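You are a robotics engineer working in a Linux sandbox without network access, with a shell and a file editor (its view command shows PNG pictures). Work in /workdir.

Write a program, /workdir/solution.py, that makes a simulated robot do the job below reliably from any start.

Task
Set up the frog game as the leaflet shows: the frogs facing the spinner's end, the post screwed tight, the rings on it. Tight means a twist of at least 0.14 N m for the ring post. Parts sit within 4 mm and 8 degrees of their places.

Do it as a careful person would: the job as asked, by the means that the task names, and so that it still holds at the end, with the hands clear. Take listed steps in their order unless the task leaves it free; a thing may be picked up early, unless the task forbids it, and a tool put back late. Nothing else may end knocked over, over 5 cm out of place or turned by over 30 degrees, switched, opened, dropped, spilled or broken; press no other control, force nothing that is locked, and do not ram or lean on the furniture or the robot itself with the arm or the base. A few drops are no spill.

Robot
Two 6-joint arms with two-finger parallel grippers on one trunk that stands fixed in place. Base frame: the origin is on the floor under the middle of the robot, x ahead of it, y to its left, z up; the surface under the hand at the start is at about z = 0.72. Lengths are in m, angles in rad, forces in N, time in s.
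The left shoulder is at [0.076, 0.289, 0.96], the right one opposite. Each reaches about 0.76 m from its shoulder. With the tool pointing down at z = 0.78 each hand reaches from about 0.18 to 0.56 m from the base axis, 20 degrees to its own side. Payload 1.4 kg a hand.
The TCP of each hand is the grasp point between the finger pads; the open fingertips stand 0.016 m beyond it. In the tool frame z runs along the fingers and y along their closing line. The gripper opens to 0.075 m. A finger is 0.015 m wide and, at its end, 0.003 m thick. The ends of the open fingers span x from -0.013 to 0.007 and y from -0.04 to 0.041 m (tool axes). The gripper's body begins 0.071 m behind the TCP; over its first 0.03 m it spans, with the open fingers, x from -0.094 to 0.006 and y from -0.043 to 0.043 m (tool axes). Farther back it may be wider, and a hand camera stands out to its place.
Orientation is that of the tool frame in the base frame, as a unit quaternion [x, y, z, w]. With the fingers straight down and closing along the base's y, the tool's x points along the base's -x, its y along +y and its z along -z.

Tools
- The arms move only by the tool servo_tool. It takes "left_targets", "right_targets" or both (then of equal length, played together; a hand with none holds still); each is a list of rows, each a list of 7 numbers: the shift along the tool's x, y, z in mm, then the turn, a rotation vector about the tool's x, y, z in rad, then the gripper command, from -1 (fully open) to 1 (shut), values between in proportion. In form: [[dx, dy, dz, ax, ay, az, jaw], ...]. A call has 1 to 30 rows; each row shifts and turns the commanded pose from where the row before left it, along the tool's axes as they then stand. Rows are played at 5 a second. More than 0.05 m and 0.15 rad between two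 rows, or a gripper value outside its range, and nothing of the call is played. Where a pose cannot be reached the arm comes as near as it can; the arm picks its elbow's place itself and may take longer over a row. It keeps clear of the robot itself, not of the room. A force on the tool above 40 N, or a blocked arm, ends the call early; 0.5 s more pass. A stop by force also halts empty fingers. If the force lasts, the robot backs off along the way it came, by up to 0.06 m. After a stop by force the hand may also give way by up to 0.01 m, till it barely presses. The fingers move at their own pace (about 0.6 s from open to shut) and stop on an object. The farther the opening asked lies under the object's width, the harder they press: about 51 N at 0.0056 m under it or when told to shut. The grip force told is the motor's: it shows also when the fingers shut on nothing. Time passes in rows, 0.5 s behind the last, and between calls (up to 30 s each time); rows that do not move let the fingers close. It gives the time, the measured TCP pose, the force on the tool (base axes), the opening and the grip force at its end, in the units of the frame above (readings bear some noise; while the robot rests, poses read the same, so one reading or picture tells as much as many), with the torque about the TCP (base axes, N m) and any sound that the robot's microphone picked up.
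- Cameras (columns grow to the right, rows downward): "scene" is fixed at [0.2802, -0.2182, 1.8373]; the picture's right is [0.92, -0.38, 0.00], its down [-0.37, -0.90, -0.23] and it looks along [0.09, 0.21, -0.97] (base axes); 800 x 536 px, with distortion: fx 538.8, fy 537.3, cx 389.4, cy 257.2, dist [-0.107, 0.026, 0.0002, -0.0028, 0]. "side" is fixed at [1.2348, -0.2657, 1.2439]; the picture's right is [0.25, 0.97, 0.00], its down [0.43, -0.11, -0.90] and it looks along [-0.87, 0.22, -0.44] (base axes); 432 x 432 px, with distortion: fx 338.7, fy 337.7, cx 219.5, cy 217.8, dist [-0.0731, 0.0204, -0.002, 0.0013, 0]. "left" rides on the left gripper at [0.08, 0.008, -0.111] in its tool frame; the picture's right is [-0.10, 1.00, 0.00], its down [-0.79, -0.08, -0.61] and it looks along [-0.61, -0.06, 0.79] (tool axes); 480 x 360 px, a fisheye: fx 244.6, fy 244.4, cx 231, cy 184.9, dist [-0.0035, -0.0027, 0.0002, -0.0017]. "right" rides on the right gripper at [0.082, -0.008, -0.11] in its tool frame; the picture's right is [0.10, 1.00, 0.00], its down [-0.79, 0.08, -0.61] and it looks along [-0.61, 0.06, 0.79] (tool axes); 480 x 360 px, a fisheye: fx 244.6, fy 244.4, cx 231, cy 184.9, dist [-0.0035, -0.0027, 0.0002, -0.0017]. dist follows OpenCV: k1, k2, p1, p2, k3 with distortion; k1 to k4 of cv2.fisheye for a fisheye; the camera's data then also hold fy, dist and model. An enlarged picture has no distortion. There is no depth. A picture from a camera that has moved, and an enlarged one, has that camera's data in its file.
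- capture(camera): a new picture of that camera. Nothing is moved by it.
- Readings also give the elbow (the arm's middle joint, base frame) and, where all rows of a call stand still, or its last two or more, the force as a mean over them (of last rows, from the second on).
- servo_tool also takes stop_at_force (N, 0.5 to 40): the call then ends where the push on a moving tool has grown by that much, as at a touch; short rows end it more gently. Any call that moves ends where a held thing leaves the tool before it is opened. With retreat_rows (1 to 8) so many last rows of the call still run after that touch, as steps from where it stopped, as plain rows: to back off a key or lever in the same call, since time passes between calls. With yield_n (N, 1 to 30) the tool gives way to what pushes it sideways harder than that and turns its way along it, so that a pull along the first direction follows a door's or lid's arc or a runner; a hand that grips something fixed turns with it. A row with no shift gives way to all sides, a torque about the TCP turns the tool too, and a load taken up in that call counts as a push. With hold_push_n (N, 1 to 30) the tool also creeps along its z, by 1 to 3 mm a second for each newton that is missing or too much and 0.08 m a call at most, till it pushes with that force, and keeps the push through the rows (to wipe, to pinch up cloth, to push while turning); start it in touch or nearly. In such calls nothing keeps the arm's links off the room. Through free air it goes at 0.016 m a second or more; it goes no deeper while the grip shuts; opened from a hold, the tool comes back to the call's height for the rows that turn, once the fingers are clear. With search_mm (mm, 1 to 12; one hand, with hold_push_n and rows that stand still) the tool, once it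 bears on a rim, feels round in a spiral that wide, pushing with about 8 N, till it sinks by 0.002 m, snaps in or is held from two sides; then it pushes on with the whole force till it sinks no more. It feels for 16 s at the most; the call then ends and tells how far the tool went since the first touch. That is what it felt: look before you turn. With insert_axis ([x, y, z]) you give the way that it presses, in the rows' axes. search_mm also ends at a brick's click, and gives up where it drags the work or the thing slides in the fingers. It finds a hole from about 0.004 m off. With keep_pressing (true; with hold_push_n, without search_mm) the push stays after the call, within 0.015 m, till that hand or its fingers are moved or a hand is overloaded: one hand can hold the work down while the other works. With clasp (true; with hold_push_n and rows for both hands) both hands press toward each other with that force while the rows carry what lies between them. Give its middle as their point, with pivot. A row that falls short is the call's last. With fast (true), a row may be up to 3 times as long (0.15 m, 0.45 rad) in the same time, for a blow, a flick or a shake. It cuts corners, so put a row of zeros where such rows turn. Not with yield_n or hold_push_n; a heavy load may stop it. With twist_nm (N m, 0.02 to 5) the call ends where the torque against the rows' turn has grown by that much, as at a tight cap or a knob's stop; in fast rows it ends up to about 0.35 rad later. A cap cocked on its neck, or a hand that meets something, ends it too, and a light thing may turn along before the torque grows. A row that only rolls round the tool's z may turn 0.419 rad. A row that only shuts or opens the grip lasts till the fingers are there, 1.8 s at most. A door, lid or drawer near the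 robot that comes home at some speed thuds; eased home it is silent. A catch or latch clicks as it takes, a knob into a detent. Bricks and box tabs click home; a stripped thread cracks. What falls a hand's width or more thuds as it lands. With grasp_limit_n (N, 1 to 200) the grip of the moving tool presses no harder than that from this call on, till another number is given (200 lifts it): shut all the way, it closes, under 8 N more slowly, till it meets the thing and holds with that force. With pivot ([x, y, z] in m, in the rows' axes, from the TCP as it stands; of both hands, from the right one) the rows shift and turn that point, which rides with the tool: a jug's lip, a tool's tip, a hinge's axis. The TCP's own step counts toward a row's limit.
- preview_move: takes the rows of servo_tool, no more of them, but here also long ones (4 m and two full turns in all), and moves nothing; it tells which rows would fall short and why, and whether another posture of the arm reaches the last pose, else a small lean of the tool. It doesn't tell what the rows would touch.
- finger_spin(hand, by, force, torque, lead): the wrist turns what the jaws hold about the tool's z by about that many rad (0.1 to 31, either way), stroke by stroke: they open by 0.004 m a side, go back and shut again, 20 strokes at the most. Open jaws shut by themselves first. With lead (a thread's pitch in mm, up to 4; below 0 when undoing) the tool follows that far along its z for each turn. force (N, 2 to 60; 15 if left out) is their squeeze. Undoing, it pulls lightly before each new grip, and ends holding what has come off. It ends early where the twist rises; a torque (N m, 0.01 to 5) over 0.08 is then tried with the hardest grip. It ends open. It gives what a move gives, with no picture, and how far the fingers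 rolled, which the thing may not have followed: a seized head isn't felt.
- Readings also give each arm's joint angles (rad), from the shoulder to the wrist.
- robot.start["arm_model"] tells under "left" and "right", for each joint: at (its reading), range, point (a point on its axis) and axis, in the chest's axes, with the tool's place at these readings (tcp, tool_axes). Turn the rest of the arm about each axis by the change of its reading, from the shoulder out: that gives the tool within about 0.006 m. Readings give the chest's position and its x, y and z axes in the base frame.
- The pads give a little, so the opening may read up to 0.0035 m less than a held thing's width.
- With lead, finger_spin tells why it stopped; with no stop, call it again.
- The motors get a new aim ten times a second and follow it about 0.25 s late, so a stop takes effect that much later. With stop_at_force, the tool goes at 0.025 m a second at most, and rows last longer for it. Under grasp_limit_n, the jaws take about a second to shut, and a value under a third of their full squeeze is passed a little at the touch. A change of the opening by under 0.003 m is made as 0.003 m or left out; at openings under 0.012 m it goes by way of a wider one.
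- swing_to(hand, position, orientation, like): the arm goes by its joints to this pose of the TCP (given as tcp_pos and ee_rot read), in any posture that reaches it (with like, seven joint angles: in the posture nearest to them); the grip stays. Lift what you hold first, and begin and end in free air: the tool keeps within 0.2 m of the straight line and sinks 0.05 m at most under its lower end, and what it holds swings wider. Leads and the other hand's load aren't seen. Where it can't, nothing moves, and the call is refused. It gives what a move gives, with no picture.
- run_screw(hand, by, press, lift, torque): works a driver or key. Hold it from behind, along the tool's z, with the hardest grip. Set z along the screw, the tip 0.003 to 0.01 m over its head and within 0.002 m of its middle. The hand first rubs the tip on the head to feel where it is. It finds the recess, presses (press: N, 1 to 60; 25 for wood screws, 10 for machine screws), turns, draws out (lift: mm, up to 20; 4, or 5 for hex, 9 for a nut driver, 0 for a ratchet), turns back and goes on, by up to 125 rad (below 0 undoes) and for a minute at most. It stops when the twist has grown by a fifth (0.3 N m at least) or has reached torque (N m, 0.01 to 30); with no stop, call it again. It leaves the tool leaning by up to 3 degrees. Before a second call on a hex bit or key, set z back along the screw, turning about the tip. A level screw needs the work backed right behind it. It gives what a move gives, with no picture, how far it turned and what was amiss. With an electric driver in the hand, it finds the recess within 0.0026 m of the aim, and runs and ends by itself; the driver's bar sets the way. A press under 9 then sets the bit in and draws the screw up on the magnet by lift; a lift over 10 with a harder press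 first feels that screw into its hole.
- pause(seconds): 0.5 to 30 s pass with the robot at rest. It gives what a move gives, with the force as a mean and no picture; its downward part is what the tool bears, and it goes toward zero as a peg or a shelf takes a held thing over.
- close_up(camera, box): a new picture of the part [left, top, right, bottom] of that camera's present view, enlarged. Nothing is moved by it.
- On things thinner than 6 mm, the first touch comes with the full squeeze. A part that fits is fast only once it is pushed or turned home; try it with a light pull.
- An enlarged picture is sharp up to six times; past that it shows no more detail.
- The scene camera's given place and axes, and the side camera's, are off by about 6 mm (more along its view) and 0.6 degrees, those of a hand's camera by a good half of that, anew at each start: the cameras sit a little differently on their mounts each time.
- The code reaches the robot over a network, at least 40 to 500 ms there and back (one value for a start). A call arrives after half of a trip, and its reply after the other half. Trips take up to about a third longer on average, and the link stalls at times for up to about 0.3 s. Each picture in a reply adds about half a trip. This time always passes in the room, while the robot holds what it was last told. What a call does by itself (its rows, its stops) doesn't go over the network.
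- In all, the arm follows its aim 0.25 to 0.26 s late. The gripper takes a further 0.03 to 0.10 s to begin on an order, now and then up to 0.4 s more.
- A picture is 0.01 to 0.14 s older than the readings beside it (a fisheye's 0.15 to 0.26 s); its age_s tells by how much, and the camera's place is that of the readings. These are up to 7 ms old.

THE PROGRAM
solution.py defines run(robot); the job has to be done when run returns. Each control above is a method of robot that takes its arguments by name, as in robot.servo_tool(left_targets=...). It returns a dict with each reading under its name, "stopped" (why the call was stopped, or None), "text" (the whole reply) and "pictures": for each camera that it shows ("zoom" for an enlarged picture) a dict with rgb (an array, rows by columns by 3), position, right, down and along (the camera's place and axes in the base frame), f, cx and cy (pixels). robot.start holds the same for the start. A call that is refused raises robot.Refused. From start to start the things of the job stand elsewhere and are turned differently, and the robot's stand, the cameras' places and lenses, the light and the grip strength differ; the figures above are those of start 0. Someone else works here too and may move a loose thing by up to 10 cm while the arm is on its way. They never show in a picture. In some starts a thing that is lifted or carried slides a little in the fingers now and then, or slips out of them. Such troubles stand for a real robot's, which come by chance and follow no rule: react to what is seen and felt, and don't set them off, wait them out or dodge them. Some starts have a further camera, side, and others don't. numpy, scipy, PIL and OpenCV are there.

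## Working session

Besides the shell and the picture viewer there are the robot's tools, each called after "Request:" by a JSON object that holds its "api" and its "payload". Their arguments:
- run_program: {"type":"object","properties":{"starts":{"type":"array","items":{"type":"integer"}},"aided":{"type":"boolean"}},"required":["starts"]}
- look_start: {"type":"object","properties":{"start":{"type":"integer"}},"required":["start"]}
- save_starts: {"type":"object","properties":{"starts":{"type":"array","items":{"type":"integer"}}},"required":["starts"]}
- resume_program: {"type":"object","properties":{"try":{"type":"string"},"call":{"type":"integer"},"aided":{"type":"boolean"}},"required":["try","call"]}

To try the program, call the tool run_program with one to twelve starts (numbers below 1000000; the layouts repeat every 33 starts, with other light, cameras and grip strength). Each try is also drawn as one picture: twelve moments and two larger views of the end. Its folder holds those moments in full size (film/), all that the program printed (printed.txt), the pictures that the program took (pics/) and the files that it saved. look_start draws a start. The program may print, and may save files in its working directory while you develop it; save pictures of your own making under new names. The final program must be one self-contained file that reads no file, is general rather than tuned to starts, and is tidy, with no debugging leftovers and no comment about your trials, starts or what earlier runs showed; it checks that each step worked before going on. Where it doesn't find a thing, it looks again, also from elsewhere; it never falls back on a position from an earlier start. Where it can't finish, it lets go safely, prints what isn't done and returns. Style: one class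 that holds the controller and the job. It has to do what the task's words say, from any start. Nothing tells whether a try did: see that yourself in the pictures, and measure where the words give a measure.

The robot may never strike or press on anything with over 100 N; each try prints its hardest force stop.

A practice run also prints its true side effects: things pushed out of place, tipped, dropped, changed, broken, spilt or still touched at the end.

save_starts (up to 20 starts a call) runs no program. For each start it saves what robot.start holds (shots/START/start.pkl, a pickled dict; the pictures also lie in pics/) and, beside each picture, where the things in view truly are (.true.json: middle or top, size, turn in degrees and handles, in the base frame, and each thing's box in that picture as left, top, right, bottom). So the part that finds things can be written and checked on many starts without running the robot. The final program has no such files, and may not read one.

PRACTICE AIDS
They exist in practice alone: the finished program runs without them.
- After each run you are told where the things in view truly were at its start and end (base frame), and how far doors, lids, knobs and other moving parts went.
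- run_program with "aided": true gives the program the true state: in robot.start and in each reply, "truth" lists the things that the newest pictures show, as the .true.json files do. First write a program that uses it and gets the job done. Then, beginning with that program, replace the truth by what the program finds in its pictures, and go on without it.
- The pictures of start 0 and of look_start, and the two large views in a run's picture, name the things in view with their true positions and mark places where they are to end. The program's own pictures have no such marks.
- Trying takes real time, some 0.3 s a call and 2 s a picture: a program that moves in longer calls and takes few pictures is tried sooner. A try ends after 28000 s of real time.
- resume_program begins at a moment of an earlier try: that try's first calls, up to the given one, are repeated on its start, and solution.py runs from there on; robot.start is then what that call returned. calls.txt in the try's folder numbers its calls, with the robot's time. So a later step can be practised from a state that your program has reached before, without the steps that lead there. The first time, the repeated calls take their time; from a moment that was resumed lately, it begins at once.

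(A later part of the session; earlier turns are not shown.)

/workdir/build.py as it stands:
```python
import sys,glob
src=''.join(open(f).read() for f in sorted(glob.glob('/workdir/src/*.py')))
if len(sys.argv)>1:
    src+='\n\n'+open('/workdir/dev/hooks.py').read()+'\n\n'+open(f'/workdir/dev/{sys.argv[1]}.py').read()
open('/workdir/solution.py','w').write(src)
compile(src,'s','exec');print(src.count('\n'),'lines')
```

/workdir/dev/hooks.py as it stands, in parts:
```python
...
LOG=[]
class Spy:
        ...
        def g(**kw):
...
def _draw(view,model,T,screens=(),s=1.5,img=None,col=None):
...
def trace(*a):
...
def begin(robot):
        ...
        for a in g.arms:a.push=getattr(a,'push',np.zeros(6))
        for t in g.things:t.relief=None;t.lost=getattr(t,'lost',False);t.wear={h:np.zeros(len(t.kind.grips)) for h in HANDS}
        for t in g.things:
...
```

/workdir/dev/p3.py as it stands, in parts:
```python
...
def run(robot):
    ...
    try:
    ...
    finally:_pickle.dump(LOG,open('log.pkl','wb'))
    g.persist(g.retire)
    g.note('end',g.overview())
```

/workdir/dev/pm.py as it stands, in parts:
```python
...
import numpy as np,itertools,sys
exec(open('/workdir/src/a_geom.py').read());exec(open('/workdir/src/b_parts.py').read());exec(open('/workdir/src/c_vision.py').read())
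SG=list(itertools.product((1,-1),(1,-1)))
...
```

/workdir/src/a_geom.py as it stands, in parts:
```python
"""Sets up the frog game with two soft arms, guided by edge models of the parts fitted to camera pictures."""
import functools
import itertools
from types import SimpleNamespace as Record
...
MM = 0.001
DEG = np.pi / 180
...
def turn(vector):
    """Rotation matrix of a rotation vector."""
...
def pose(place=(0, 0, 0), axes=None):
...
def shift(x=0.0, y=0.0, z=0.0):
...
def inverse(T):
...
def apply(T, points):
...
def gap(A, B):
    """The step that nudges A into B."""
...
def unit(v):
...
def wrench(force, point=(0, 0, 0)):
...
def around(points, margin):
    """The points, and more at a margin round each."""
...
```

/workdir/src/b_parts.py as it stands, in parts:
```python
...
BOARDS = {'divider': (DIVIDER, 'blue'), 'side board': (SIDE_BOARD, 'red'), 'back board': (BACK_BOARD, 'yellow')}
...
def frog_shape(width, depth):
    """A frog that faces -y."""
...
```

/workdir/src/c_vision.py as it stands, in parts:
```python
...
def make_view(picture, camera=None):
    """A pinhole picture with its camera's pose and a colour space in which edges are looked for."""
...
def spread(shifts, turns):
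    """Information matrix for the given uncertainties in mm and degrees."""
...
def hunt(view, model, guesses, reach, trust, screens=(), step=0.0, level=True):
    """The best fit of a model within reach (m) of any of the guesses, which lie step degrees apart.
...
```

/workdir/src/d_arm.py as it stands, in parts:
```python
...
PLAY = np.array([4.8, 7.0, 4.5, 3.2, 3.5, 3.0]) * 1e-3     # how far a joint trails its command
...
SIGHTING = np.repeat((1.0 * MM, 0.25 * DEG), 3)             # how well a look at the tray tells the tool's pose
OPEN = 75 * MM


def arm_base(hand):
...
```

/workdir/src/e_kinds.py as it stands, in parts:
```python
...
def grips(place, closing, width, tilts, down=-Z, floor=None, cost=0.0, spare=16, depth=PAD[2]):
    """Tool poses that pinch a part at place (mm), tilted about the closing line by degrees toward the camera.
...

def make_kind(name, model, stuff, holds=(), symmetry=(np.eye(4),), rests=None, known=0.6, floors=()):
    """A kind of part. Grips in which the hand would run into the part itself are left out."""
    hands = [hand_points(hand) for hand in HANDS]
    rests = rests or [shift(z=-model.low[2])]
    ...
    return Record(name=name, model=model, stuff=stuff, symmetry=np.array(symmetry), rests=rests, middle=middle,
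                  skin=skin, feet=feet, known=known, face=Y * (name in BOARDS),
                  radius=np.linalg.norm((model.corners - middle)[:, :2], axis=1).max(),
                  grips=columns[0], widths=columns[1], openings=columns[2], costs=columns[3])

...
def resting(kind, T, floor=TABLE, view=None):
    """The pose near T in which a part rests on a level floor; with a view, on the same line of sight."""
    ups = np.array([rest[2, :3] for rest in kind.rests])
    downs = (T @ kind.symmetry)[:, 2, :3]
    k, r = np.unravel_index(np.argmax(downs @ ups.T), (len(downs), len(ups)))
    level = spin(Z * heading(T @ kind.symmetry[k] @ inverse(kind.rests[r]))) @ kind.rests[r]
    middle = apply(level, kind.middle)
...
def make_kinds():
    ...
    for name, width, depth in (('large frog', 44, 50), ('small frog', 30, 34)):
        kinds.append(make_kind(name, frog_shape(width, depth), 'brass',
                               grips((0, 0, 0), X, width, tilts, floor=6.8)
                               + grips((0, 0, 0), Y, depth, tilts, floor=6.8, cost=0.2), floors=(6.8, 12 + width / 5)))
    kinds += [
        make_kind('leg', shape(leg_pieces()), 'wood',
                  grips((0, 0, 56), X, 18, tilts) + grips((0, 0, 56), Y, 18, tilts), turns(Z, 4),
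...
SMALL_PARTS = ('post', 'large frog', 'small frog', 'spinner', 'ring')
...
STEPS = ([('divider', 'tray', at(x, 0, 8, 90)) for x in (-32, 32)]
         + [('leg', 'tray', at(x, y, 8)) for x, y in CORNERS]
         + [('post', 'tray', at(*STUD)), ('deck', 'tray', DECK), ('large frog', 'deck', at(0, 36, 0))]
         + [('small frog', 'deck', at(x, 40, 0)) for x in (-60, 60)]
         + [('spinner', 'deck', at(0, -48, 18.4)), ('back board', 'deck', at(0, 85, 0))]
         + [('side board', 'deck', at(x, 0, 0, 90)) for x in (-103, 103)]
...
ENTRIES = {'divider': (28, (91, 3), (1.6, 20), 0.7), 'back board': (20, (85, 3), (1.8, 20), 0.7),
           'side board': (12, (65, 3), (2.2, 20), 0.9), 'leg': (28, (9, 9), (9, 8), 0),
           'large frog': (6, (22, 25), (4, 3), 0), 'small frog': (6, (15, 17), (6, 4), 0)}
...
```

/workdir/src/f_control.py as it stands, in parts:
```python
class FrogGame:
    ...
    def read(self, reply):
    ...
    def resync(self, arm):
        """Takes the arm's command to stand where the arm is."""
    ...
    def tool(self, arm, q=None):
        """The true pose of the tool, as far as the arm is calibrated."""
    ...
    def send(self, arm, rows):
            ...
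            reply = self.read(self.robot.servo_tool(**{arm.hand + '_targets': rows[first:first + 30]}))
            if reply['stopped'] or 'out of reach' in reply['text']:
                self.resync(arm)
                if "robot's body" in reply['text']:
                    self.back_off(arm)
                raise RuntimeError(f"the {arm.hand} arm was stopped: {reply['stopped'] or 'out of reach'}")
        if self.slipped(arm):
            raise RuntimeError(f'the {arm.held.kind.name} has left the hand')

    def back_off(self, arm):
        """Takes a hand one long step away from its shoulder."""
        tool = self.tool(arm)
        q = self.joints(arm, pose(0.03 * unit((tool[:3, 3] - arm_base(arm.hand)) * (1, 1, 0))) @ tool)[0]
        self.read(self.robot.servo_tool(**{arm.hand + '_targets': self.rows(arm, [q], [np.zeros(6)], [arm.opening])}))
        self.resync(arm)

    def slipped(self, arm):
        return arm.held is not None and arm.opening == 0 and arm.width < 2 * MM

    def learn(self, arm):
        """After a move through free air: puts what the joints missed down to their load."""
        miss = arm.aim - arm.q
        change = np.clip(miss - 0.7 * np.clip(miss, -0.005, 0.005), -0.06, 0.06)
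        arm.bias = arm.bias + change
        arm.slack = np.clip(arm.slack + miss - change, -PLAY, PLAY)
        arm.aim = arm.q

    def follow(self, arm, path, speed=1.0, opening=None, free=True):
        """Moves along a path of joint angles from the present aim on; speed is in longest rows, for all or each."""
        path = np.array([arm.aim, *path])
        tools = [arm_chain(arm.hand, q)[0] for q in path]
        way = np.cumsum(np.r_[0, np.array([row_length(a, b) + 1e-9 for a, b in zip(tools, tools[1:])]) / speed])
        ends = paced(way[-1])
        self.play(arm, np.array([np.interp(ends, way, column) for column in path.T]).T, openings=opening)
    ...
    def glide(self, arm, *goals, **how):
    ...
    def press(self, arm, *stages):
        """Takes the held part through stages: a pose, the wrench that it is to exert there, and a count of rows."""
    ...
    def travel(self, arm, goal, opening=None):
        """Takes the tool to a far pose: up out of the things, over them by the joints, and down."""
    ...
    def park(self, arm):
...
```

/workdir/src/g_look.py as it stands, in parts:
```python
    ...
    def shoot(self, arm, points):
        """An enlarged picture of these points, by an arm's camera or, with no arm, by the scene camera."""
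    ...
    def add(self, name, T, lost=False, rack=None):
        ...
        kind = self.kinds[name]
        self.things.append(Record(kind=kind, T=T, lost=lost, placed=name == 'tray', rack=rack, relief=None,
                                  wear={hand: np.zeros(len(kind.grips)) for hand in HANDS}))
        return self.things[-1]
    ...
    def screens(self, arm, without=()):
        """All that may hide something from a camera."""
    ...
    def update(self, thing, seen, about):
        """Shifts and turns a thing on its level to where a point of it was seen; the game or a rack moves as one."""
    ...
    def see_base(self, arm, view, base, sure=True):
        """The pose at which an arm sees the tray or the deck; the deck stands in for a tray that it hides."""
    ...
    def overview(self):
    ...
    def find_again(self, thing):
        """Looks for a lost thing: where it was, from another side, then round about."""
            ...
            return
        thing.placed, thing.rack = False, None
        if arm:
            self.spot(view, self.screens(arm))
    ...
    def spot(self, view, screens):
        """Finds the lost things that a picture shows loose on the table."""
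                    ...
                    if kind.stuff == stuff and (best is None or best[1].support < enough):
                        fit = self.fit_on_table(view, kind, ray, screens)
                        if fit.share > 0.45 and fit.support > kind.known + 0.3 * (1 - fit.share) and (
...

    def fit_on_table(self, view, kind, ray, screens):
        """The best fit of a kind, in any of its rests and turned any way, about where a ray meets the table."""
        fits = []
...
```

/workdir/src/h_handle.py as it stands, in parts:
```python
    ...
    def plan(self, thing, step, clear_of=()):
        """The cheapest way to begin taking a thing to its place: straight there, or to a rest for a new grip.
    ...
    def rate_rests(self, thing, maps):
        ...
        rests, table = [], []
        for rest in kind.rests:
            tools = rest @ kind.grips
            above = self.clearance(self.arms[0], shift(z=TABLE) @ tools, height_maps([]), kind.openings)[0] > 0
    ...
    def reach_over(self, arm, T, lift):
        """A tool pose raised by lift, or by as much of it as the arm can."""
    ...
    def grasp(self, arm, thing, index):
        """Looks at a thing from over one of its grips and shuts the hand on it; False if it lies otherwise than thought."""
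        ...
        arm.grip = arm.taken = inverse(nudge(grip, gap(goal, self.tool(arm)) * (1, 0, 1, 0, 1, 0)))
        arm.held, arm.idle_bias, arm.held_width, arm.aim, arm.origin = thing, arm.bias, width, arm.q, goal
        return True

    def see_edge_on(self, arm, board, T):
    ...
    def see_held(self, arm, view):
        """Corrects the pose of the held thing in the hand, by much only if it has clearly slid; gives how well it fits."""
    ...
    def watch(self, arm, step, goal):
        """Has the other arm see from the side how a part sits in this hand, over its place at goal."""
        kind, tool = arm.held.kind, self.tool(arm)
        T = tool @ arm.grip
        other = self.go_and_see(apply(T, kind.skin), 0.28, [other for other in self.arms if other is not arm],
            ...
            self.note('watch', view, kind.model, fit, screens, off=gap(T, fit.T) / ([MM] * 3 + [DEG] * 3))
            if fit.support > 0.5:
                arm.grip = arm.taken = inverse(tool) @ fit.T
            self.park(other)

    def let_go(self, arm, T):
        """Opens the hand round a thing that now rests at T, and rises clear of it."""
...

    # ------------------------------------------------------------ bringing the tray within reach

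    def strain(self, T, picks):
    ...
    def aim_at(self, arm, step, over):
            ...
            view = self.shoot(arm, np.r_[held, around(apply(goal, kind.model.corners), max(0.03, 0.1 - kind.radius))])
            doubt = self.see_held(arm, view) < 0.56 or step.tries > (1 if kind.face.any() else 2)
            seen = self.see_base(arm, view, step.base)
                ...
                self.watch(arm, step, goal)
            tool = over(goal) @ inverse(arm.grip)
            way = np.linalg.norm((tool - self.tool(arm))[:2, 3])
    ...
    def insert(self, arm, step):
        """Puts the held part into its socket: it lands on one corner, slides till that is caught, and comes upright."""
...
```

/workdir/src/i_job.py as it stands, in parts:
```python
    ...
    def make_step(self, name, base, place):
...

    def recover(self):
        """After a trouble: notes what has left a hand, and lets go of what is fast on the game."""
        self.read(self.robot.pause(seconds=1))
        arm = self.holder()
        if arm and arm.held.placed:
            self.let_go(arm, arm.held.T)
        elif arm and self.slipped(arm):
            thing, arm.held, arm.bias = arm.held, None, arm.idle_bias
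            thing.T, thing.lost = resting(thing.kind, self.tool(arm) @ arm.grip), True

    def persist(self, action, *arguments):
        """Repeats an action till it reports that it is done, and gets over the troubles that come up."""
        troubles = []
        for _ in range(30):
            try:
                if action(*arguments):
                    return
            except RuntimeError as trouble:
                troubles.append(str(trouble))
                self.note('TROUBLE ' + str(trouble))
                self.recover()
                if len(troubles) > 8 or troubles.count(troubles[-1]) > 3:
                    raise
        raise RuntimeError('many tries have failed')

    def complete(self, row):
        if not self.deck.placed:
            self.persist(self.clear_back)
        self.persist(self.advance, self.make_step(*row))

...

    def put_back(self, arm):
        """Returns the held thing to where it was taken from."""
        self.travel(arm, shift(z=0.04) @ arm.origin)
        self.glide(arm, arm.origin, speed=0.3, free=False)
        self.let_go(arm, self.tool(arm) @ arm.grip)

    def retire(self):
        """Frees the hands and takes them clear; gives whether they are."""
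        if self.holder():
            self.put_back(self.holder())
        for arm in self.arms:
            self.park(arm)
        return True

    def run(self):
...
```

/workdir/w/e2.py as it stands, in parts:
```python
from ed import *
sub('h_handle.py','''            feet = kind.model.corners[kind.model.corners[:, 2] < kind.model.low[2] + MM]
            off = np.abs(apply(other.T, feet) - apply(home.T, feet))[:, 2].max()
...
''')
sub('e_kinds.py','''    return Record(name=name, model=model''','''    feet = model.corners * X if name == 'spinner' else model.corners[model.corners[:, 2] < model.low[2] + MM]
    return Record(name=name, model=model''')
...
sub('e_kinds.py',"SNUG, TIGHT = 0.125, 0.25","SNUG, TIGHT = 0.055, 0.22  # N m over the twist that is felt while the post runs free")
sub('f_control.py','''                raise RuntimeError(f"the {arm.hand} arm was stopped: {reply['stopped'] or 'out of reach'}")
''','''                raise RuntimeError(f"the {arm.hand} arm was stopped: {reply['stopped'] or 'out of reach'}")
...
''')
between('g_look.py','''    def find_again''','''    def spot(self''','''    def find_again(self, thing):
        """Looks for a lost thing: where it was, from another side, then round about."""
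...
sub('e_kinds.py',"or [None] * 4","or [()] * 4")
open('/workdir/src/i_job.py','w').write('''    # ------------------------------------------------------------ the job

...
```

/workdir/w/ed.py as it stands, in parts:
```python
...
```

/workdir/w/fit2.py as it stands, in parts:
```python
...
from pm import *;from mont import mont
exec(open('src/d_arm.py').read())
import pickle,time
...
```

```bash
cd /workdir; cat > w/e43.py <<'E'
import sys;sys.path.insert(0,'w')
from ed import *
# --- kinds
sub('e_kinds.py',"def make_kind(name, model, stuff, holds=(), symmetry=(np.eye(4),), rests=None, known=0.6, floors=()):\n    \"\"\"A kind of part. Grips in which the hand would run into the part itself are left out.\"\"\"\n",
'''def lying(model, vector):
    """The pose of a model that is turned by a vector in degrees and then laid on the level z = 0."""
    R = turn(vector * DEG)
    lows = [middle @ R[2] - np.linalg.norm(R[2] @ axes) for middle, axes, _ in model.eggs]
    return pose(-Z * min([*lows, *model.corners @ R[2]]), R)


def make_kind(name, model, stuff, holds=(), symmetry=(np.eye(4),), rests=None, falls=(), known=0.6, floors=()):
    """A kind of part. It may be set down in its rests; once it has fallen, it may also lie turned by one of falls.

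    Grips in which the hand would run into the part itself are left out.
    """
''')
sub('e_kinds.py',"                  skin=skin, feet=feet, known=known, face=Y * (name in BOARDS),\n","                  falls=[lying(model, fall) for fall in falls], skin=skin, feet=feet, known=known, face=Y * (name in BOARDS),\n")
sub('e_kinds.py',"    ups = np.array([rest[2, :3] for rest in kind.rests])\n","    rests = kind.rests + kind.falls\n    ups = np.array([rest[2, :3] for rest in rests])\n")
sub('e_kinds.py',"inverse(kind.rests[r]))) @ kind.rests[r]","inverse(rests[r]))) @ rests[r]")
between('e_kinds.py',"        kinds.append(make_kind(name, frog_shape(width, depth), 'brass',","    kinds += [\n",
'''        kinds.append(make_kind(name, frog_shape(width, depth), 'brass',
                               grips((0, width / 5, 0), X, width, tilts, floor=6.8, depth=6)
                               + grips((0, 0, 0), Y, depth, tilts, floor=6, cost=1.5),
                               falls=(97 * Y, -97 * Y, 90 * X, -106 * X, -122 * X), floors=(6.8, 12 + width / 5)))
''')
# --- control
sub('a_geom.py',"import functools\n","import contextlib\nimport functools\n")
between('f_control.py',"            if reply['stopped'] or 'out of reach' in reply['text']:","    def follow(",
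'''            if reply['stopped'] or 'out of reach' in reply['text']:
                outward = unit((self.tool(arm)[:3, 3] - arm_base(arm.hand)) * (1, 1, 0))
                self.anchor(arm, 0.03 * outward * ("robot's body" in reply['text']))
                raise RuntimeError(f"the {arm.hand} arm was stopped: {reply['stopped'] or 'out of reach'}")
        if self.slipped(arm):
            raise RuntimeError(f'the {arm.held.kind.name} has slipped')

    def anchor(self, arm, step):
        """Commands an arm outright to where it is, or to a step from there, so that its command is known again."""
        self.resync(arm)
        goal = pose(step) @ arm.command
        with contextlib.suppress(self.robot.Refused):
            self.read(self.robot.swing_to(hand=arm.hand, position=goal[:3, 3].tolist(),
                                          orientation=Rotation.from_matrix(goal[:3, :3]).as_quat().tolist(),
                                          like=list(self.reply[arm.hand + '_joint angles'])))
            arm.aim, arm.command = arm.q, goal

    def slipped(self, arm):
        return arm.held is not None and arm.opening == 0 and arm.width < arm.least_width

    def learn(self, arm):
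        """After a move through free air: puts what the joints missed down to their load, unless it is too much."""
        off = (self.tool(arm) - self.tool(arm, arm.aim))[:3, 3]
        if off[2] > 0.015 or np.linalg.norm(off) > 0.028:
            self.anchor(arm, 0.025 * unit(off) + 0.01 * Z)
            raise RuntimeError(f'the {arm.hand} hand has met something')
        miss = arm.aim - arm.q
        bias = np.clip(arm.bias + miss - 0.7 * np.clip(miss, -0.005, 0.005), -0.06, 0.06)
        arm.slack = np.clip(arm.slack + miss - (bias - arm.bias), -PLAY, PLAY)
        arm.aim, arm.bias = arm.q, bias

''')
# --- look
sub('g_look.py',"Record(kind=kind, T=T, lost=lost, placed=name == 'tray', rack=rack, relief=None,\n","Record(kind=kind, T=T, lost=lost, fallen=False, placed=name == 'tray', rack=rack, relief=None,\n")
sub('g_look.py',"        thing.placed, thing.rack = False, None\n","        thing.placed, thing.rack, thing.fallen = False, None, True\n")
sub('g_look.py',"fit = self.fit_on_table(view, kind, ray, screens)","fit = self.fit_on_table(view, kind, kind.rests + kind.falls * thing.fallen, ray, screens)")
sub('g_look.py',"""    def fit_on_table(self, view, kind, ray, screens):
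        \"\"\"The best fit of a kind, in any of its rests and""","""    def fit_on_table(self, view, kind, rests, ray, screens):
        \"\"\"The best fit of a kind, in any of these rests and""")
sub('g_look.py',"        for rest in kind.rests:\n","        for rest in rests:\n")
# --- handle
sub('h_handle.py',"arm.held, arm.idle_bias, arm.held_width, arm.aim, arm.origin = thing, arm.bias, width, arm.q, goal\n",
"arm.held, arm.idle_bias, arm.held_width, arm.aim, arm.origin = thing, arm.bias, width, arm.q, goal\n        arm.least_width, arm.unsure = EMPTY if rough else max(arm.width - 3 * MM, EMPTY), False\n")
sub('d_arm.py',"OPEN = 75 * MM\n","OPEN, EMPTY = 75 * MM, 2 * MM\n")
sub('h_handle.py',"            if fit.support > 0.5:\n                arm.grip = arm.taken = inverse(tool) @ fit.T\n            self.park(other)\n",
"            if fit.support > 0.62:\n                arm.grip = arm.taken = inverse(tool) @ fit.T\n            self.park(other)\n        return bool(other) and fit.support > 0.62\n")
sub('h_handle.py','over its place at goal."""\n        kind, tool = arm.held.kind, self.tool(arm)\n','over its place; gives whether it did."""\n        kind, tool = arm.held.kind, self.tool(arm)\n')
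between('h_handle.py',"            doubt = self.see_held(arm, view) < 0.56","            tool = over(goal)",
'''            support = self.see_held(arm, view)
            seen = self.see_base(arm, view, step.base)
            self.update(step.base, seen, step.place[:3, 3])
            goal = seen @ step.place
            doubt = support < 0.56 or step.tries > (1 if kind.face.any() else 2)
            watched = doubt and not again and kind.name in ENTRIES and self.watch(arm, step, goal)
            if support < 0.4 and not (watched or again) and kind.name in SMALL_PARTS and step.tries < 3:
                arm.unsure = True
                raise RuntimeError(f'the {kind.name} is not seen in the hand as it was taken')
''')
sub('h_handle.py',"    # ------------------------------------------------------------ bringing the tray within reach\n",
'''    def put_back(self, arm):
        """Lowers the held thing, however it hangs, at the spot that it came from, and lets it go."""
        thing, T = arm.held, arm.origin @ arm.grip
        arm.least_width, arm.grip = EMPTY, inverse(arm.origin) @ shift(z=-0.03) @ T
        self.travel(arm, self.reach_over(arm, arm.origin, 0.05))
        for height in np.linspace(0.04, 0, 6):
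            self.glide(arm, self.reach_over(arm, arm.origin, height), speed=0.3, free=False)
            if (self.tool(arm) - self.tool(arm, arm.aim))[2, 3] > 4 * MM:
                break
        thing.lost = True
        self.let_go(arm, T)

    # ------------------------------------------------------------ bringing the tray within reach
''')
# --- job
between('i_job.py',"    def recover(self):","    def complete(",
'''    def recover(self):
        """Lets go of what is fast on the game, notes what has left a hand, and puts back what is not held well."""
        arm = self.holder()
        if arm and arm.held.placed:
            self.let_go(arm, arm.held.T)
        elif arm and arm.width < EMPTY:
            thing, arm.held, arm.bias = arm.held, None, arm.idle_bias
            thing.T, thing.lost = resting(thing.kind, self.tool(arm) @ arm.grip), True
        elif arm and (arm.unsure or self.slipped(arm)):
            arm.unsure = True
            self.put_back(arm)

    def persist(self, action, *arguments):
        """Repeats an action till it reports that it is done, and gets over the troubles that come up."""
        troubles = []
        for _ in range(30):
            try:
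                self.recover()
                if action(*arguments):
                    return
            except RuntimeError as trouble:
                troubles.append(str(trouble))
                self.note('TROUBLE ' + str(trouble))
                self.read(self.robot.pause(seconds=1))
                if len(troubles) > 8 or troubles.count(troubles[-1]) > 3:
                    raise
        raise RuntimeError('many tries have failed')

''')
between('i_job.py',"    def put_back(self, arm):","    def retire(","")
E
python3 w/e43.py; python3 - <<'E'
s=open('/workdir/dev/hooks.py').read()
s=s.replace("for t in g.things:t.relief=None;","for t in g.things:t.relief=None;t.fallen=getattr(t,'fallen',False);")
open('/workdir/dev/hooks.py','w').write(s)
s=open('/workdir/dev/p3.py').read()
s=s.replace("    g.persist(g.retire)\n    g.note('end',g.overview())","    try:\n        g.persist(g.retire)\n        g.note('end',g.overview())\n    except Exception as e:trace(_tb.format_exc())")
open('/workdir/dev/p3.py','w').write(s)
E
python3 build.py p3; cat w/ck.py; cat dev/fit.py | head -30
```

```text
2363 lines
"""load a checkpoint offline"""
import sys,os,pickle,glob
import numpy as np
def load(f,mod='solution'):
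    sys.path.insert(0,'/workdir')
    cwd=os.getcwd();os.makedirs('/tmp/ck',exist_ok=True);os.chdir('/tmp/ck')
    S=__import__(mod);os.chdir(cwd)
    g=S.FrogGame.__new__(S.FrogGame);g.kinds=S.make_kinds()
    u=S._U(open(f,'rb'));u.kinds=g.kinds;n,tag,st=u.load();vars(g).update(st);g.plate=S.relief(S.trunk_shape(),np.eye(4))
    for t in g.things:t.relief=None
    if abs(g.tray.T[2,3]-S.TABLE)<0.001:
        for t in g.things:
            if t.placed:t.T=S.shift(z=0.002)@t.T
        for a in g.arms:a.base=S.shift(z=0.002)@a.base
    g.note=lambda *a,**k:None
    return S,g
import sys;sys.path.insert(0,'/workdir/dev');sys.path.insert(0,'/workdir/w')
from core import *
from scipy.spatial import cKDTree
from mont import mont
import pickle
def draw(view,model,T,screens=(),s=2,img=None,col=None,gamma=1):
    im=cv2.resize(view.rgb[...,::-1],None,fx=s,fy=s,interpolation=cv2.INTER_CUBIC) if img is None else img
    if gamma!=1: im=(255*(im/255.)**gamma).astype(np.uint8)
    e=seen_edges(view,model,T,screens)
    for uv,n,k in zip(e.uv,e.normal,e.kind):
        q=(uv+0.5)*s-0.5;t=n[::-1]*[1,-1]*1.2
        cv2.line(im,tuple(np.round((q-t)*16).astype(int)),tuple(np.round((q+t)*16).astype(int)),col or ((255,0,255) if k else (255,255,0)),1,cv2.LINE_AA,4)
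    return im
def bundle(fn,p,free,groups,blurs=(6,4,3,2,1.5,1,1),sig=3.0,kinds=(0,1)):
    """groups: Record(T,prior,trust,pics=[Record(view,arg,pre(optional 4x4),screens)]); model=fn(p,arg); pose in camera = pre@T"""
    p=dict(p);p0=dict(p);n=len(free)
    for blur in blurs:
        cache={}
        def M(k,arg):
            if (k,arg) not in cache: cache[k,arg]=fn(p if k is None else {**p,k:p[k]+0.02},arg)
            return cache[k,arg]
        data=[]
        for gi,g in enumerate(groups):
            for c in g.pics:
                T=getattr(c,'pre',np.eye(4))@g.T
                e=seen_edges(c.view,M(None,c.arg),T,getattr(c,'screens',()))
                if len(e.uv)<5:continue
                off,worth=edge_candidates(c.view,e,int(2.5*blur+2));worth=worth*np.isin(e.kind,kinds)[:,None];D=[]
                for k in free:
                    e2=seen_edges(c.view,M(k,c.arg),T,());d,i=cKDTree(np.c_[e2.uv,e2.normal*10]).query(np.c_[e.uv,e.normal*10])
```

```bash
cd /workdir; python3 - <<'E'
import sys;sys.path.insert(0,'w')
from ed import *
sub('f_control.py',"self.anchor(arm, 0.025 * unit(off) + 0.01 * Z)","self.anchor(arm, np.maximum(0.025 * unit(off), (-1, -1, 0.01)))")
E
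python3 build.py p3; cat > w/tip.py <<'E'
import sys,time,glob,pickle;sys.path.insert(0,'w');sys.path.insert(0,'dev')
import ck,numpy as np,cv2
S,g=ck.load('runs/041_start3/ck_0328_8_684.70.pkl')
for t in g.things:t.fallen=False;t.wear={h:np.zeros(len(t.kind.grips)) for h in S.HANDS}
frog=g.loose('large frog')[0];ims=[]
for n in (383,384,385,386,387,395,397):
    d=pickle.load(open(f'runs/041_start3/v{n:04d}.pkl','rb'))
    view=S.make_view(dict(rgb=d['rgb'],f=d['f'],cx=d['centre'][0],cy=d['centre'][1]),d['camera'])
    frog.lost=frog.fallen=True
    g.note=lambda tag,view=None,model=None,fit=None,**k:(print(n,tag,fit.support,fit.share,k,fit.T[2,:3]),ims.append(S._draw(view,model,fit.T)))
    t=time.time();g.spot(view,g.screens(None));print(n,frog.lost,time.time()-t)
    if not frog.lost:T=frog.T
for i,im in enumerate(ims):cv2.imwrite(f'w/t{i}.jpg',im)
frog.T=T;frog.lost=False
step=g.make_step(*S.STEPS[8]);p=g.plan(frog,step);print(p.cost,p.arm.hand,p.rest,frog.kind.grips[p.grip],T@frog.kind.grips[p.grip])
E
OMP_NUM_THREADS=1 python3 w/tip.py
```

```text
2363 lines
383 spot large frog 0.796972943185901 0.8788732394366198 {'at': array([ 299.83, -301.56,  743.8 ])} [-0.98 -0.   -0.18]
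383 False 5.658473014831543
384 spot large frog 0.8114865362901721 1.0 {'at': array([ 300.12, -301.65,  743.8 ])} [-0.98 -0.   -0.18]
384 False 5.61557412147522
385 True 0.053153276443481445
386 True 6.657925844192505
387 True 4.808565139770508
395 True 2.926227569580078
397 True 3.3600807189941406
inf left None [[ 0.    1.    0.    0.  ]
 [ 0.87  0.    0.5   0.01]
 [ 0.5   0.   -0.87  0.02]
 [ 0.    0.    0.    1.  ]] [[-0.86  0.11  0.51  0.28]
 [-0.51 -0.06 -0.86 -0.3 ]
 [-0.06 -0.99  0.11  0.74]
 [ 0.    0.    0.    1.  ]]
```

```bash
cd /workdir; sed -i 's/falls=(97 \* Y, -97 \* Y/falls=(100 * Y, -100 * Y/' src/e_kinds.py; python3 build.py p3; rm runs/042*/ck_*; OMP_NUM_THREADS=1 timeout 500 python3 w/full.py real "[3,2]" -v 2>&1 | grep -iE "frog|fail|start" | cut -c1-200
```

```text
2363 lines
```

```bash
cd /workdir; cat w/full.py; OMP_NUM_THREADS=1 timeout 500 python3 w/full.py real "[3]" -v 2>&1 | tail -5| cut -c1-900
```

```text
from stress import *
def tilt(p):return np.degrees(np.arccos(-(p.thing.T@p.thing.kind.grips[p.grip])[2,2]))
def full(s):
    t0=time.time();g.home=g.tray.T;out=[f'{(g.tray.T[:2,3]*1e3).round()}'];bad=0
    for k in range(4):
        p=g.plan_drag()
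        if p is None:break
        g.tray.T=dragged(g.tray.T,p.point,p.way);out.append(f"DRAG{p.arm.hand[0]}{np.linalg.norm(p.way)*1e3:.0f}")
    if k:out.append(f'{((g.tray.T-g.home)[:2,3]*1e3).round()} {np.degrees(gap(g.home,g.tray.T)[5]):.0f}')
    for i,row in enumerate(STEPS):
        for _ in range(5 if not g.deck.placed else 0):
            p=g.plan_rescue()
            if p is None:break
            out.append(f'RESCUE {p.thing.kind.name}');p.thing.T=p.rest
        step=g.make_step(*row);txt='';loose=g.loose(row[0])
        if not loose:continue
        for k in range(4):
            plan=min((g.plan(t,step) for t in loose),key=lambda p:p.cost)
            if not np.isfinite(plan.cost):
                maps=g.maps([plan.thing]);bad+=1
                txt+='['+''.join(a.hand[0] for a,p in zip(g.arms,g.rate_picks(plan.thing,maps)) if np.isfinite(p).any())+''.join(a.hand[0].upper() for a,p in zip(g.arms,g.rate_step(step,maps)) if np.isfinite(p).any())+f' {(apply(plan.thing.T,step.kind.middle)[:2]*1e3).round()}]';break
            txt+=f"{plan.arm.hand[0]}{plan.cost:.0f}/{tilt(plan):.0f}"+'R'*int(step.kind.costs[plan.grip]>=ROUGH)
            if plan.rest is None:break
            plan.thing.T=plan.rest;txt+='>';loose=[plan.thing]
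        if plan.cost>4.5 or 'R' in txt or '-v' in sys.argv:out.append(row[0][:2]+':'+txt)
        plan.thing.T=step.base.T@step.seat;plan.thing.placed=True
    print(s,'BAD' if bad else 'ok',f'{time.time()-t0:.0f}s',' '.join(out),flush=True)
if __name__=='__main__':
    for s in eval(sys.argv[2]):
        (world if sys.argv[1]=='real' else random_world)(s);full(s)
3 ok 31s [417. 104.] di:l2/34 di:r1/26 le:l1/6 le:l2/26 le:l1/2 le:l1/6 po:r9/17>r6/48>r1/0 de:l1/10 la:r2/42 sm:r4/50 sm:r6/22>l2/26 sp:r2/30 ba:r3/50 si:l4/58 si:r1/18 ri:r2/0 ri:r2/0 ri:r2/0
```

Request:
{"api": "resume_program", "payload": {"try": "041_start3", "call": 328}}

```text
start 3: the program ran to its end; ended at 731 s after 19 calls; force stops 0; side effects: none; picture: runs/043_start3/film.png
truly, at the start (base frame, m): green game deck middle [0.452, 0.384, 0.76], turned -99.0 degrees; blue lane divider middle [0.487, -0.08, 0.748], turned 4.0 degrees; red side board middle [0.492, -0.155, 0.763], turned 4.0 degrees; blue lane divider middle [0.489, -0.117, 0.748], turned 4.0 degrees; red side board middle [0.495, -0.193, 0.763], turned 4.0 degrees; yellow back board middle [0.498, -0.231, 0.783], turned 4.0 degrees; game leg middle [0.266, 0.443, 0.77], turned -98.0 degrees; game leg middle [0.259, 0.392, 0.77], turned -98.0 degrees; game leg middle [0.252, 0.34, 0.77], turned -98.0 degrees; game leg middle [0.244, 0.289, 0.77], turned -98.0 degrees; large brass frog middle [0.477, -0.378, 0.749], turned -111.0 degrees; small brass frog middle [0.216, -0.114, 0.742], turned 173.0 degrees; small brass frog middle [0.306, -0.124, 0.742], turned 2.0 degrees; paddle spinner middle [0.373, -0.371, 0.73], turned -75.0 degrees; brass throwing ring middle [0.207, 0.018, 0.724],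 turned -178.0 degrees; brass throwing ring middle [0.43, -0.289, 0.724], turned 41.0 degrees
truly, at the end (base frame, m): green game deck middle [0.404, 0.101, 0.823], turned -90.0 degrees; blue lane divider middle [0.404, 0.068, 0.752], turned 0.0 degrees; red side board middle [0.493, -0.156, 0.763], turned 4.0 degrees; blue lane divider middle [0.405, 0.132, 0.752], turned 0.0 degrees; red side board middle [0.495, -0.194, 0.763], turned 4.0 degrees; yellow back board middle [0.498, -0.232, 0.783], turned 4.0 degrees; game leg middle [0.487, -0.003, 0.775], turned 180.0 degrees; game leg middle [0.321, -0.003, 0.775], turned -90.0 degrees; game leg middle [0.322, 0.203, 0.775], turned 180.0 degrees; game leg middle [0.488, 0.203, 0.775], turned 0.0 degrees; large brass frog middle [0.405, -0.372, 0.744], turned -92.0 degrees; small brass frog middle [0.216, -0.114, 0.742], turned 173.0 degrees; small brass frog middle [0.306, -0.124, 0.742], turned 2.0 degrees; paddle spinner middle [0.359, -0.369, 0.73], turned -91.0 degrees; brass throwing ring middle [0.207, 0.018, 0.724], turned -178.0 degrees; brass throwing ring middle [0.43, -0.289, 0.724], turned 41.0 degrees
FAILED no way was found to take the large frog to its place
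```

```bash
cd /workdir; cut -c1-170 runs/043*/trace.txt | grep -vE "locate deck|other|at grip"
```

```text
resumed /workdir/runs/041_start3/ck_0328_8_684.70.pkl
[328 685s] plan large frog hand=right cost=2.23 rest=False tilt=34.0 rough=False
[331 698s] locate large frog sup=0.87 n=357 sh=1.00 off=[ 2.17  0.86 -0.19  0.53 -0.98 -0.06]
[335 704s] shut width=43.4 force=53.0 miss=[-0.08 -0.9   0.52 -0.06  0.2  -0.01]
[337] REPLY stopped in row 4 (right hand): the held thing left the tool; the commanded pose is now the measured one []
[338 709s] TROUBLE the right arm was stopped: stopped in row 4 (right hand): the held thing left the tool; the commanded pose is now the measured one 
[341 715s] locate large frog sup=0.40 n=300 sh=0.99 off=[ 10.06 -29.22  -2.24  -1.48  -0.03  22.98]
[341 715s] spot large frog sup=0.76 n=231 sh=1.00 at=[ 437.18 -371.13  745.  ]
[341 715s] TROUBLE no way was found to take the large frog to its place 
[342 722s] TROUBLE no way was found to take the large frog to its place 
[343 724s] TROUBLE no way was found to take the large frog to its place 
[344 726s] TROUBLE no way was found to take the large frog to its place 
Traceback (most recent call last):
  File "solution.py", line 2355, in run
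    g.complete(STEPS[k]);checkpoint(g,k+1)
    ~~~~~~~~~~^^^^^^^^^^
  File "solution.py", line 2237, in complete
    self.persist(self.advance, self.make_step(*row))
    ~~~~~~~~~~~~^^^^^^^^^^^^^^^^^^^^^^^^^^^^^^^^^^^^
  File "solution.py", line 2224, in persist
    if action(*arguments):
       ~~~~~~^^^^^^^^^^^^
  File "solution.py", line 2198, in advance
    self.take(step)
    ~~~~~~~~~^^^^^^
  File "solution.py", line 2134, in take
    raise RuntimeError(f'no way was found to take the {step.kind.name} to its place')
RuntimeError: no way was found to take the large frog to its place

[347 730s] end 
```

```bash
cd /workdir; python3 - <<'E'
import pickle,numpy as np
np.set_printoptions(precision=3,suppress=True,linewidth=170)
L=pickle.load(open('runs/043_start3/log.pkl','rb'))
for e in L:
    r=e['reply']
    print(e['n'],e['call'],len(e['kw'].get('right_targets',[])),r.get('clock'),r.get('right_tcp_pos'),r.get('right_gripper_width'),r.get('right_grip_force'),r.get('right_contact_force'),r.get('stopped'),[l for l in r['text'].split('\n') if 'sound' in l or 'hear' in l])
E
ls runs/043*/ runs/043*/film; python3 w/mont.py w/m.png 3 0.6 runs/043_start3/v0331.jpg runs/043_start3/v0341.jpg runs/043_start3/v0347.jpg
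```

```text
329 servo_tool 0 693.8 [0.1344, -0.5436, 1.021] 0.0338 0.0 [0.4, 0.3, 0.3] None []
330 servo_tool 14 697.5 [0.4829, -0.3817, 0.8007] 0.0598 0.1 [-3.8, -0.5, 1.7] None []
331 close_up 0 None None None None None None []
332 servo_tool 3 699.6 [0.484, -0.3834, 0.8029] 0.0598 0.0 [2.2, -0.9, -1.2] None []
333 servo_tool 6 701.5 [0.4839, -0.3828, 0.7444] 0.0598 0.1 [-2.8, -1.0, 2.6] None []
334 servo_tool 2 702.4 [0.4839, -0.386, 0.7463] 0.0598 0.1 [1.1, 0.3, -1.5] None []
335 servo_tool 1 703.9 [0.4844, -0.3858, 0.7468] 0.0434 53.0 [-0.1, -0.3, 0.1] None []
336 servo_tool 6 705.8 [0.476, -0.3852, 0.779] 0.0434 53.5 [2.4, -0.3, -4.5] None []
337 servo_tool 19 708.6 [0.4413, -0.3778, 0.9032] 0.0 40.6 [2.5, -0.5, 0.5] stopped in row 4 (right hand): the held thing left the tool; the commanded pose is now the measured one []
338 swing_to 0 709.4 [0.4453, -0.38, 0.9068] 0.0 40.5 [-2.5, 0.8, -1.7] None []
339 pause 0 711.0 [0.4454, -0.3797, 0.9069] 0.0 40.8 [-0.4, -0.2, -0.8] None []
340 servo_tool 14 714.8 [0.4375, -0.4362, 0.8436] 0.0 40.1 [-1.8, 1.9, 0.7] None []
341 close_up 0 None None None None None None []
342 pause 0 722.3 [0.4376, -0.4365, 0.8436] 0.0 40.1 [-0.6, 1.4, 1.1] None []
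343 pause 0 723.9 [0.4376, -0.4366, 0.8436] 0.0 40.6 [-1.0, 1.1, -0.7] None []
344 pause 0 725.5 [0.4376, -0.4366, 0.8436] 0.0 40.3 [-1.5, 0.5, 0.0] None []
345 pause 0 727.1 [0.4376, -0.4367, 0.8436] 0.0 40.0 [-1.0, 1.9, -0.2] None []
runs/043_start3/:
calls.txt
film
film.png
log.pkl
pics
printed.txt
solution.py
trace.txt
v0331.jpg
v0331.pkl
v0341.jpg
v0341.pkl
v0347.jpg
v0347.pkl

runs/043_start3/film:
00_685s.png
01_685s.png
02_685s.png
03_722s.png
04_722s.png
05_722s.png
06_722s.png
07_722s.png
08_722s.png
09_731s.png
10_731s.png
11_731s.png
```

View /workdir/w/m.png

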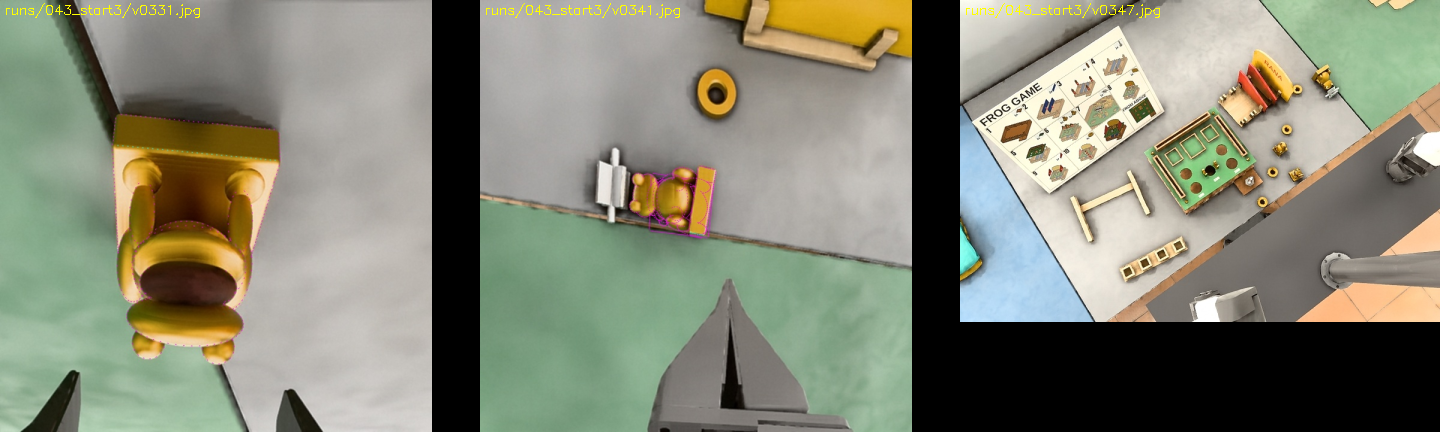

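```bash
cd /workdir; cat > dev/p15.py <<'E'
def run(robot):
    g,tag=begin(robot)
    def look(arm,tag):
        kind=arm.held.kind
        tool=g.tool(arm);T=tool@arm.grip
        view=g.shoot(arm,around(apply(T,kind.model.corners),0.02))
        fit=hunt(view,kind.model,[shift(z=-z*MM)@T for z in (0,5,10,15)],0.01,spread(4,5),g.screens(arm,g.things),level=False)
        g.note(tag,view,kind.model,fit,off=gap(T,fit.T)/([MM]*3+[DEG]*3),w=arm.width/MM,F=np.array(g.reply[arm.hand+'_contact_force']))
    for name,k,count in (('large frog',8,5),('small frog',9,3)):
      for cycle in range(count):
        try:
            g.recover()
            step=g.make_step(*STEPS[k])
            things=g.loose(name)
            for t in things:
                if t.lost:g.find_again(t)
            plan=min((g.plan(t,step) for t in things),key=lambda p:p.cost);arm=plan.arm
            if not g.grasp(arm,plan.thing,plan.grip):continue
            g.glide(arm,shift(z=0.022)@g.tool(arm),speed=0.35)
            look(arm,'low')
            g.read(g.robot.pause(seconds=3));look(arm,'low+3')
            if g.slipped(arm):continue
            g.glide(arm,shift(z=0.02)@g.tool(arm),speed=0.35)
            look(arm,'high')
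            g.read(g.robot.pause(seconds=3));look(arm,'high+3')
            if g.slipped(arm):continue
            T=plan.thing.T
            if name=='large frog' and cycle<2:T=shift(y=0.02)@T
            g.glide(arm,shift(z=0.006)@T@inverse(arm.grip),speed=0.3)
            g.press(arm,(T,np.zeros(6),2),(T,wrench(-1.5*T[2,:3],plan.thing.kind.middle),2))
            g.let_go(arm,resting(plan.thing.kind,g.tool(arm)@arm.grip))
        except RuntimeError as e:
            trace('TROUBLE',e);g.read(g.robot.pause(seconds=1))
    _pickle.dump(LOG,open('log.pkl','wb'))
E
python3 build.py p15
```

```text
2381 lines
```

Request:
{"api": "resume_program", "payload": {"try": "041_start3", "call": 328}}

```text
start 3: the program ran to its end; ended at 927 s after 147 calls; force stops 0; side effects: none; picture: runs/044_start3/film.png
truly, at the start (base frame, m): green game deck middle [0.452, 0.384, 0.76], turned -99.0 degrees; blue lane divider middle [0.487, -0.08, 0.748], turned 4.0 degrees; red side board middle [0.492, -0.155, 0.763], turned 4.0 degrees; blue lane divider middle [0.489, -0.117, 0.748], turned 4.0 degrees; red side board middle [0.495, -0.193, 0.763], turned 4.0 degrees; yellow back board middle [0.498, -0.231, 0.783], turned 4.0 degrees; game leg middle [0.266, 0.443, 0.77], turned -98.0 degrees; game leg middle [0.259, 0.392, 0.77], turned -98.0 degrees; game leg middle [0.252, 0.34, 0.77], turned -98.0 degrees; game leg middle [0.244, 0.289, 0.77], turned -98.0 degrees; large brass frog middle [0.477, -0.378, 0.749], turned -111.0 degrees; small brass frog middle [0.216, -0.114, 0.742], turned 173.0 degrees; small brass frog middle [0.306, -0.124, 0.742], turned 2.0 degrees; paddle spinner middle [0.373, -0.371, 0.73], turned -75.0 degrees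; brass throwing ring middle [0.207, 0.018, 0.724], turned -178.0 degrees; brass throwing ring middle [0.43, -0.289, 0.724], turned 41.0 degrees
truly, at the end (base frame, m): green game deck middle [0.404, 0.101, 0.823], turned -90.0 degrees; blue lane divider middle [0.404, 0.068, 0.752], turned 0.0 degrees; red side board middle [0.493, -0.156, 0.763], turned 4.0 degrees; blue lane divider middle [0.405, 0.132, 0.752], turned 0.0 degrees; red side board middle [0.495, -0.194, 0.763], turned 4.0 degrees; yellow back board middle [0.498, -0.232, 0.783], turned 4.0 degrees; game leg middle [0.487, -0.003, 0.775], turned 180.0 degrees; game leg middle [0.321, -0.003, 0.775], turned -90.0 degrees; game leg middle [0.322, 0.203, 0.775], turned 180.0 degrees; game leg middle [0.488, 0.203, 0.775], turned 0.0 degrees; large brass frog middle [0.473, -0.34, 0.749], turned -112.0 degrees; small brass frog middle [0.216, -0.114, 0.742], turned 173.0 degrees; small brass frog middle [0.304, -0.126, 0.742], turned 2.0 degrees; paddle spinner middle [0.373, -0.371, 0.73], turned -75.0 degrees; brass throwing ring middle [0.207, 0.018, 0.724], turned -178.0 degrees; brass throwing ring middle [0.43, -0.289, 0.724], turned 41.0 degrees
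```

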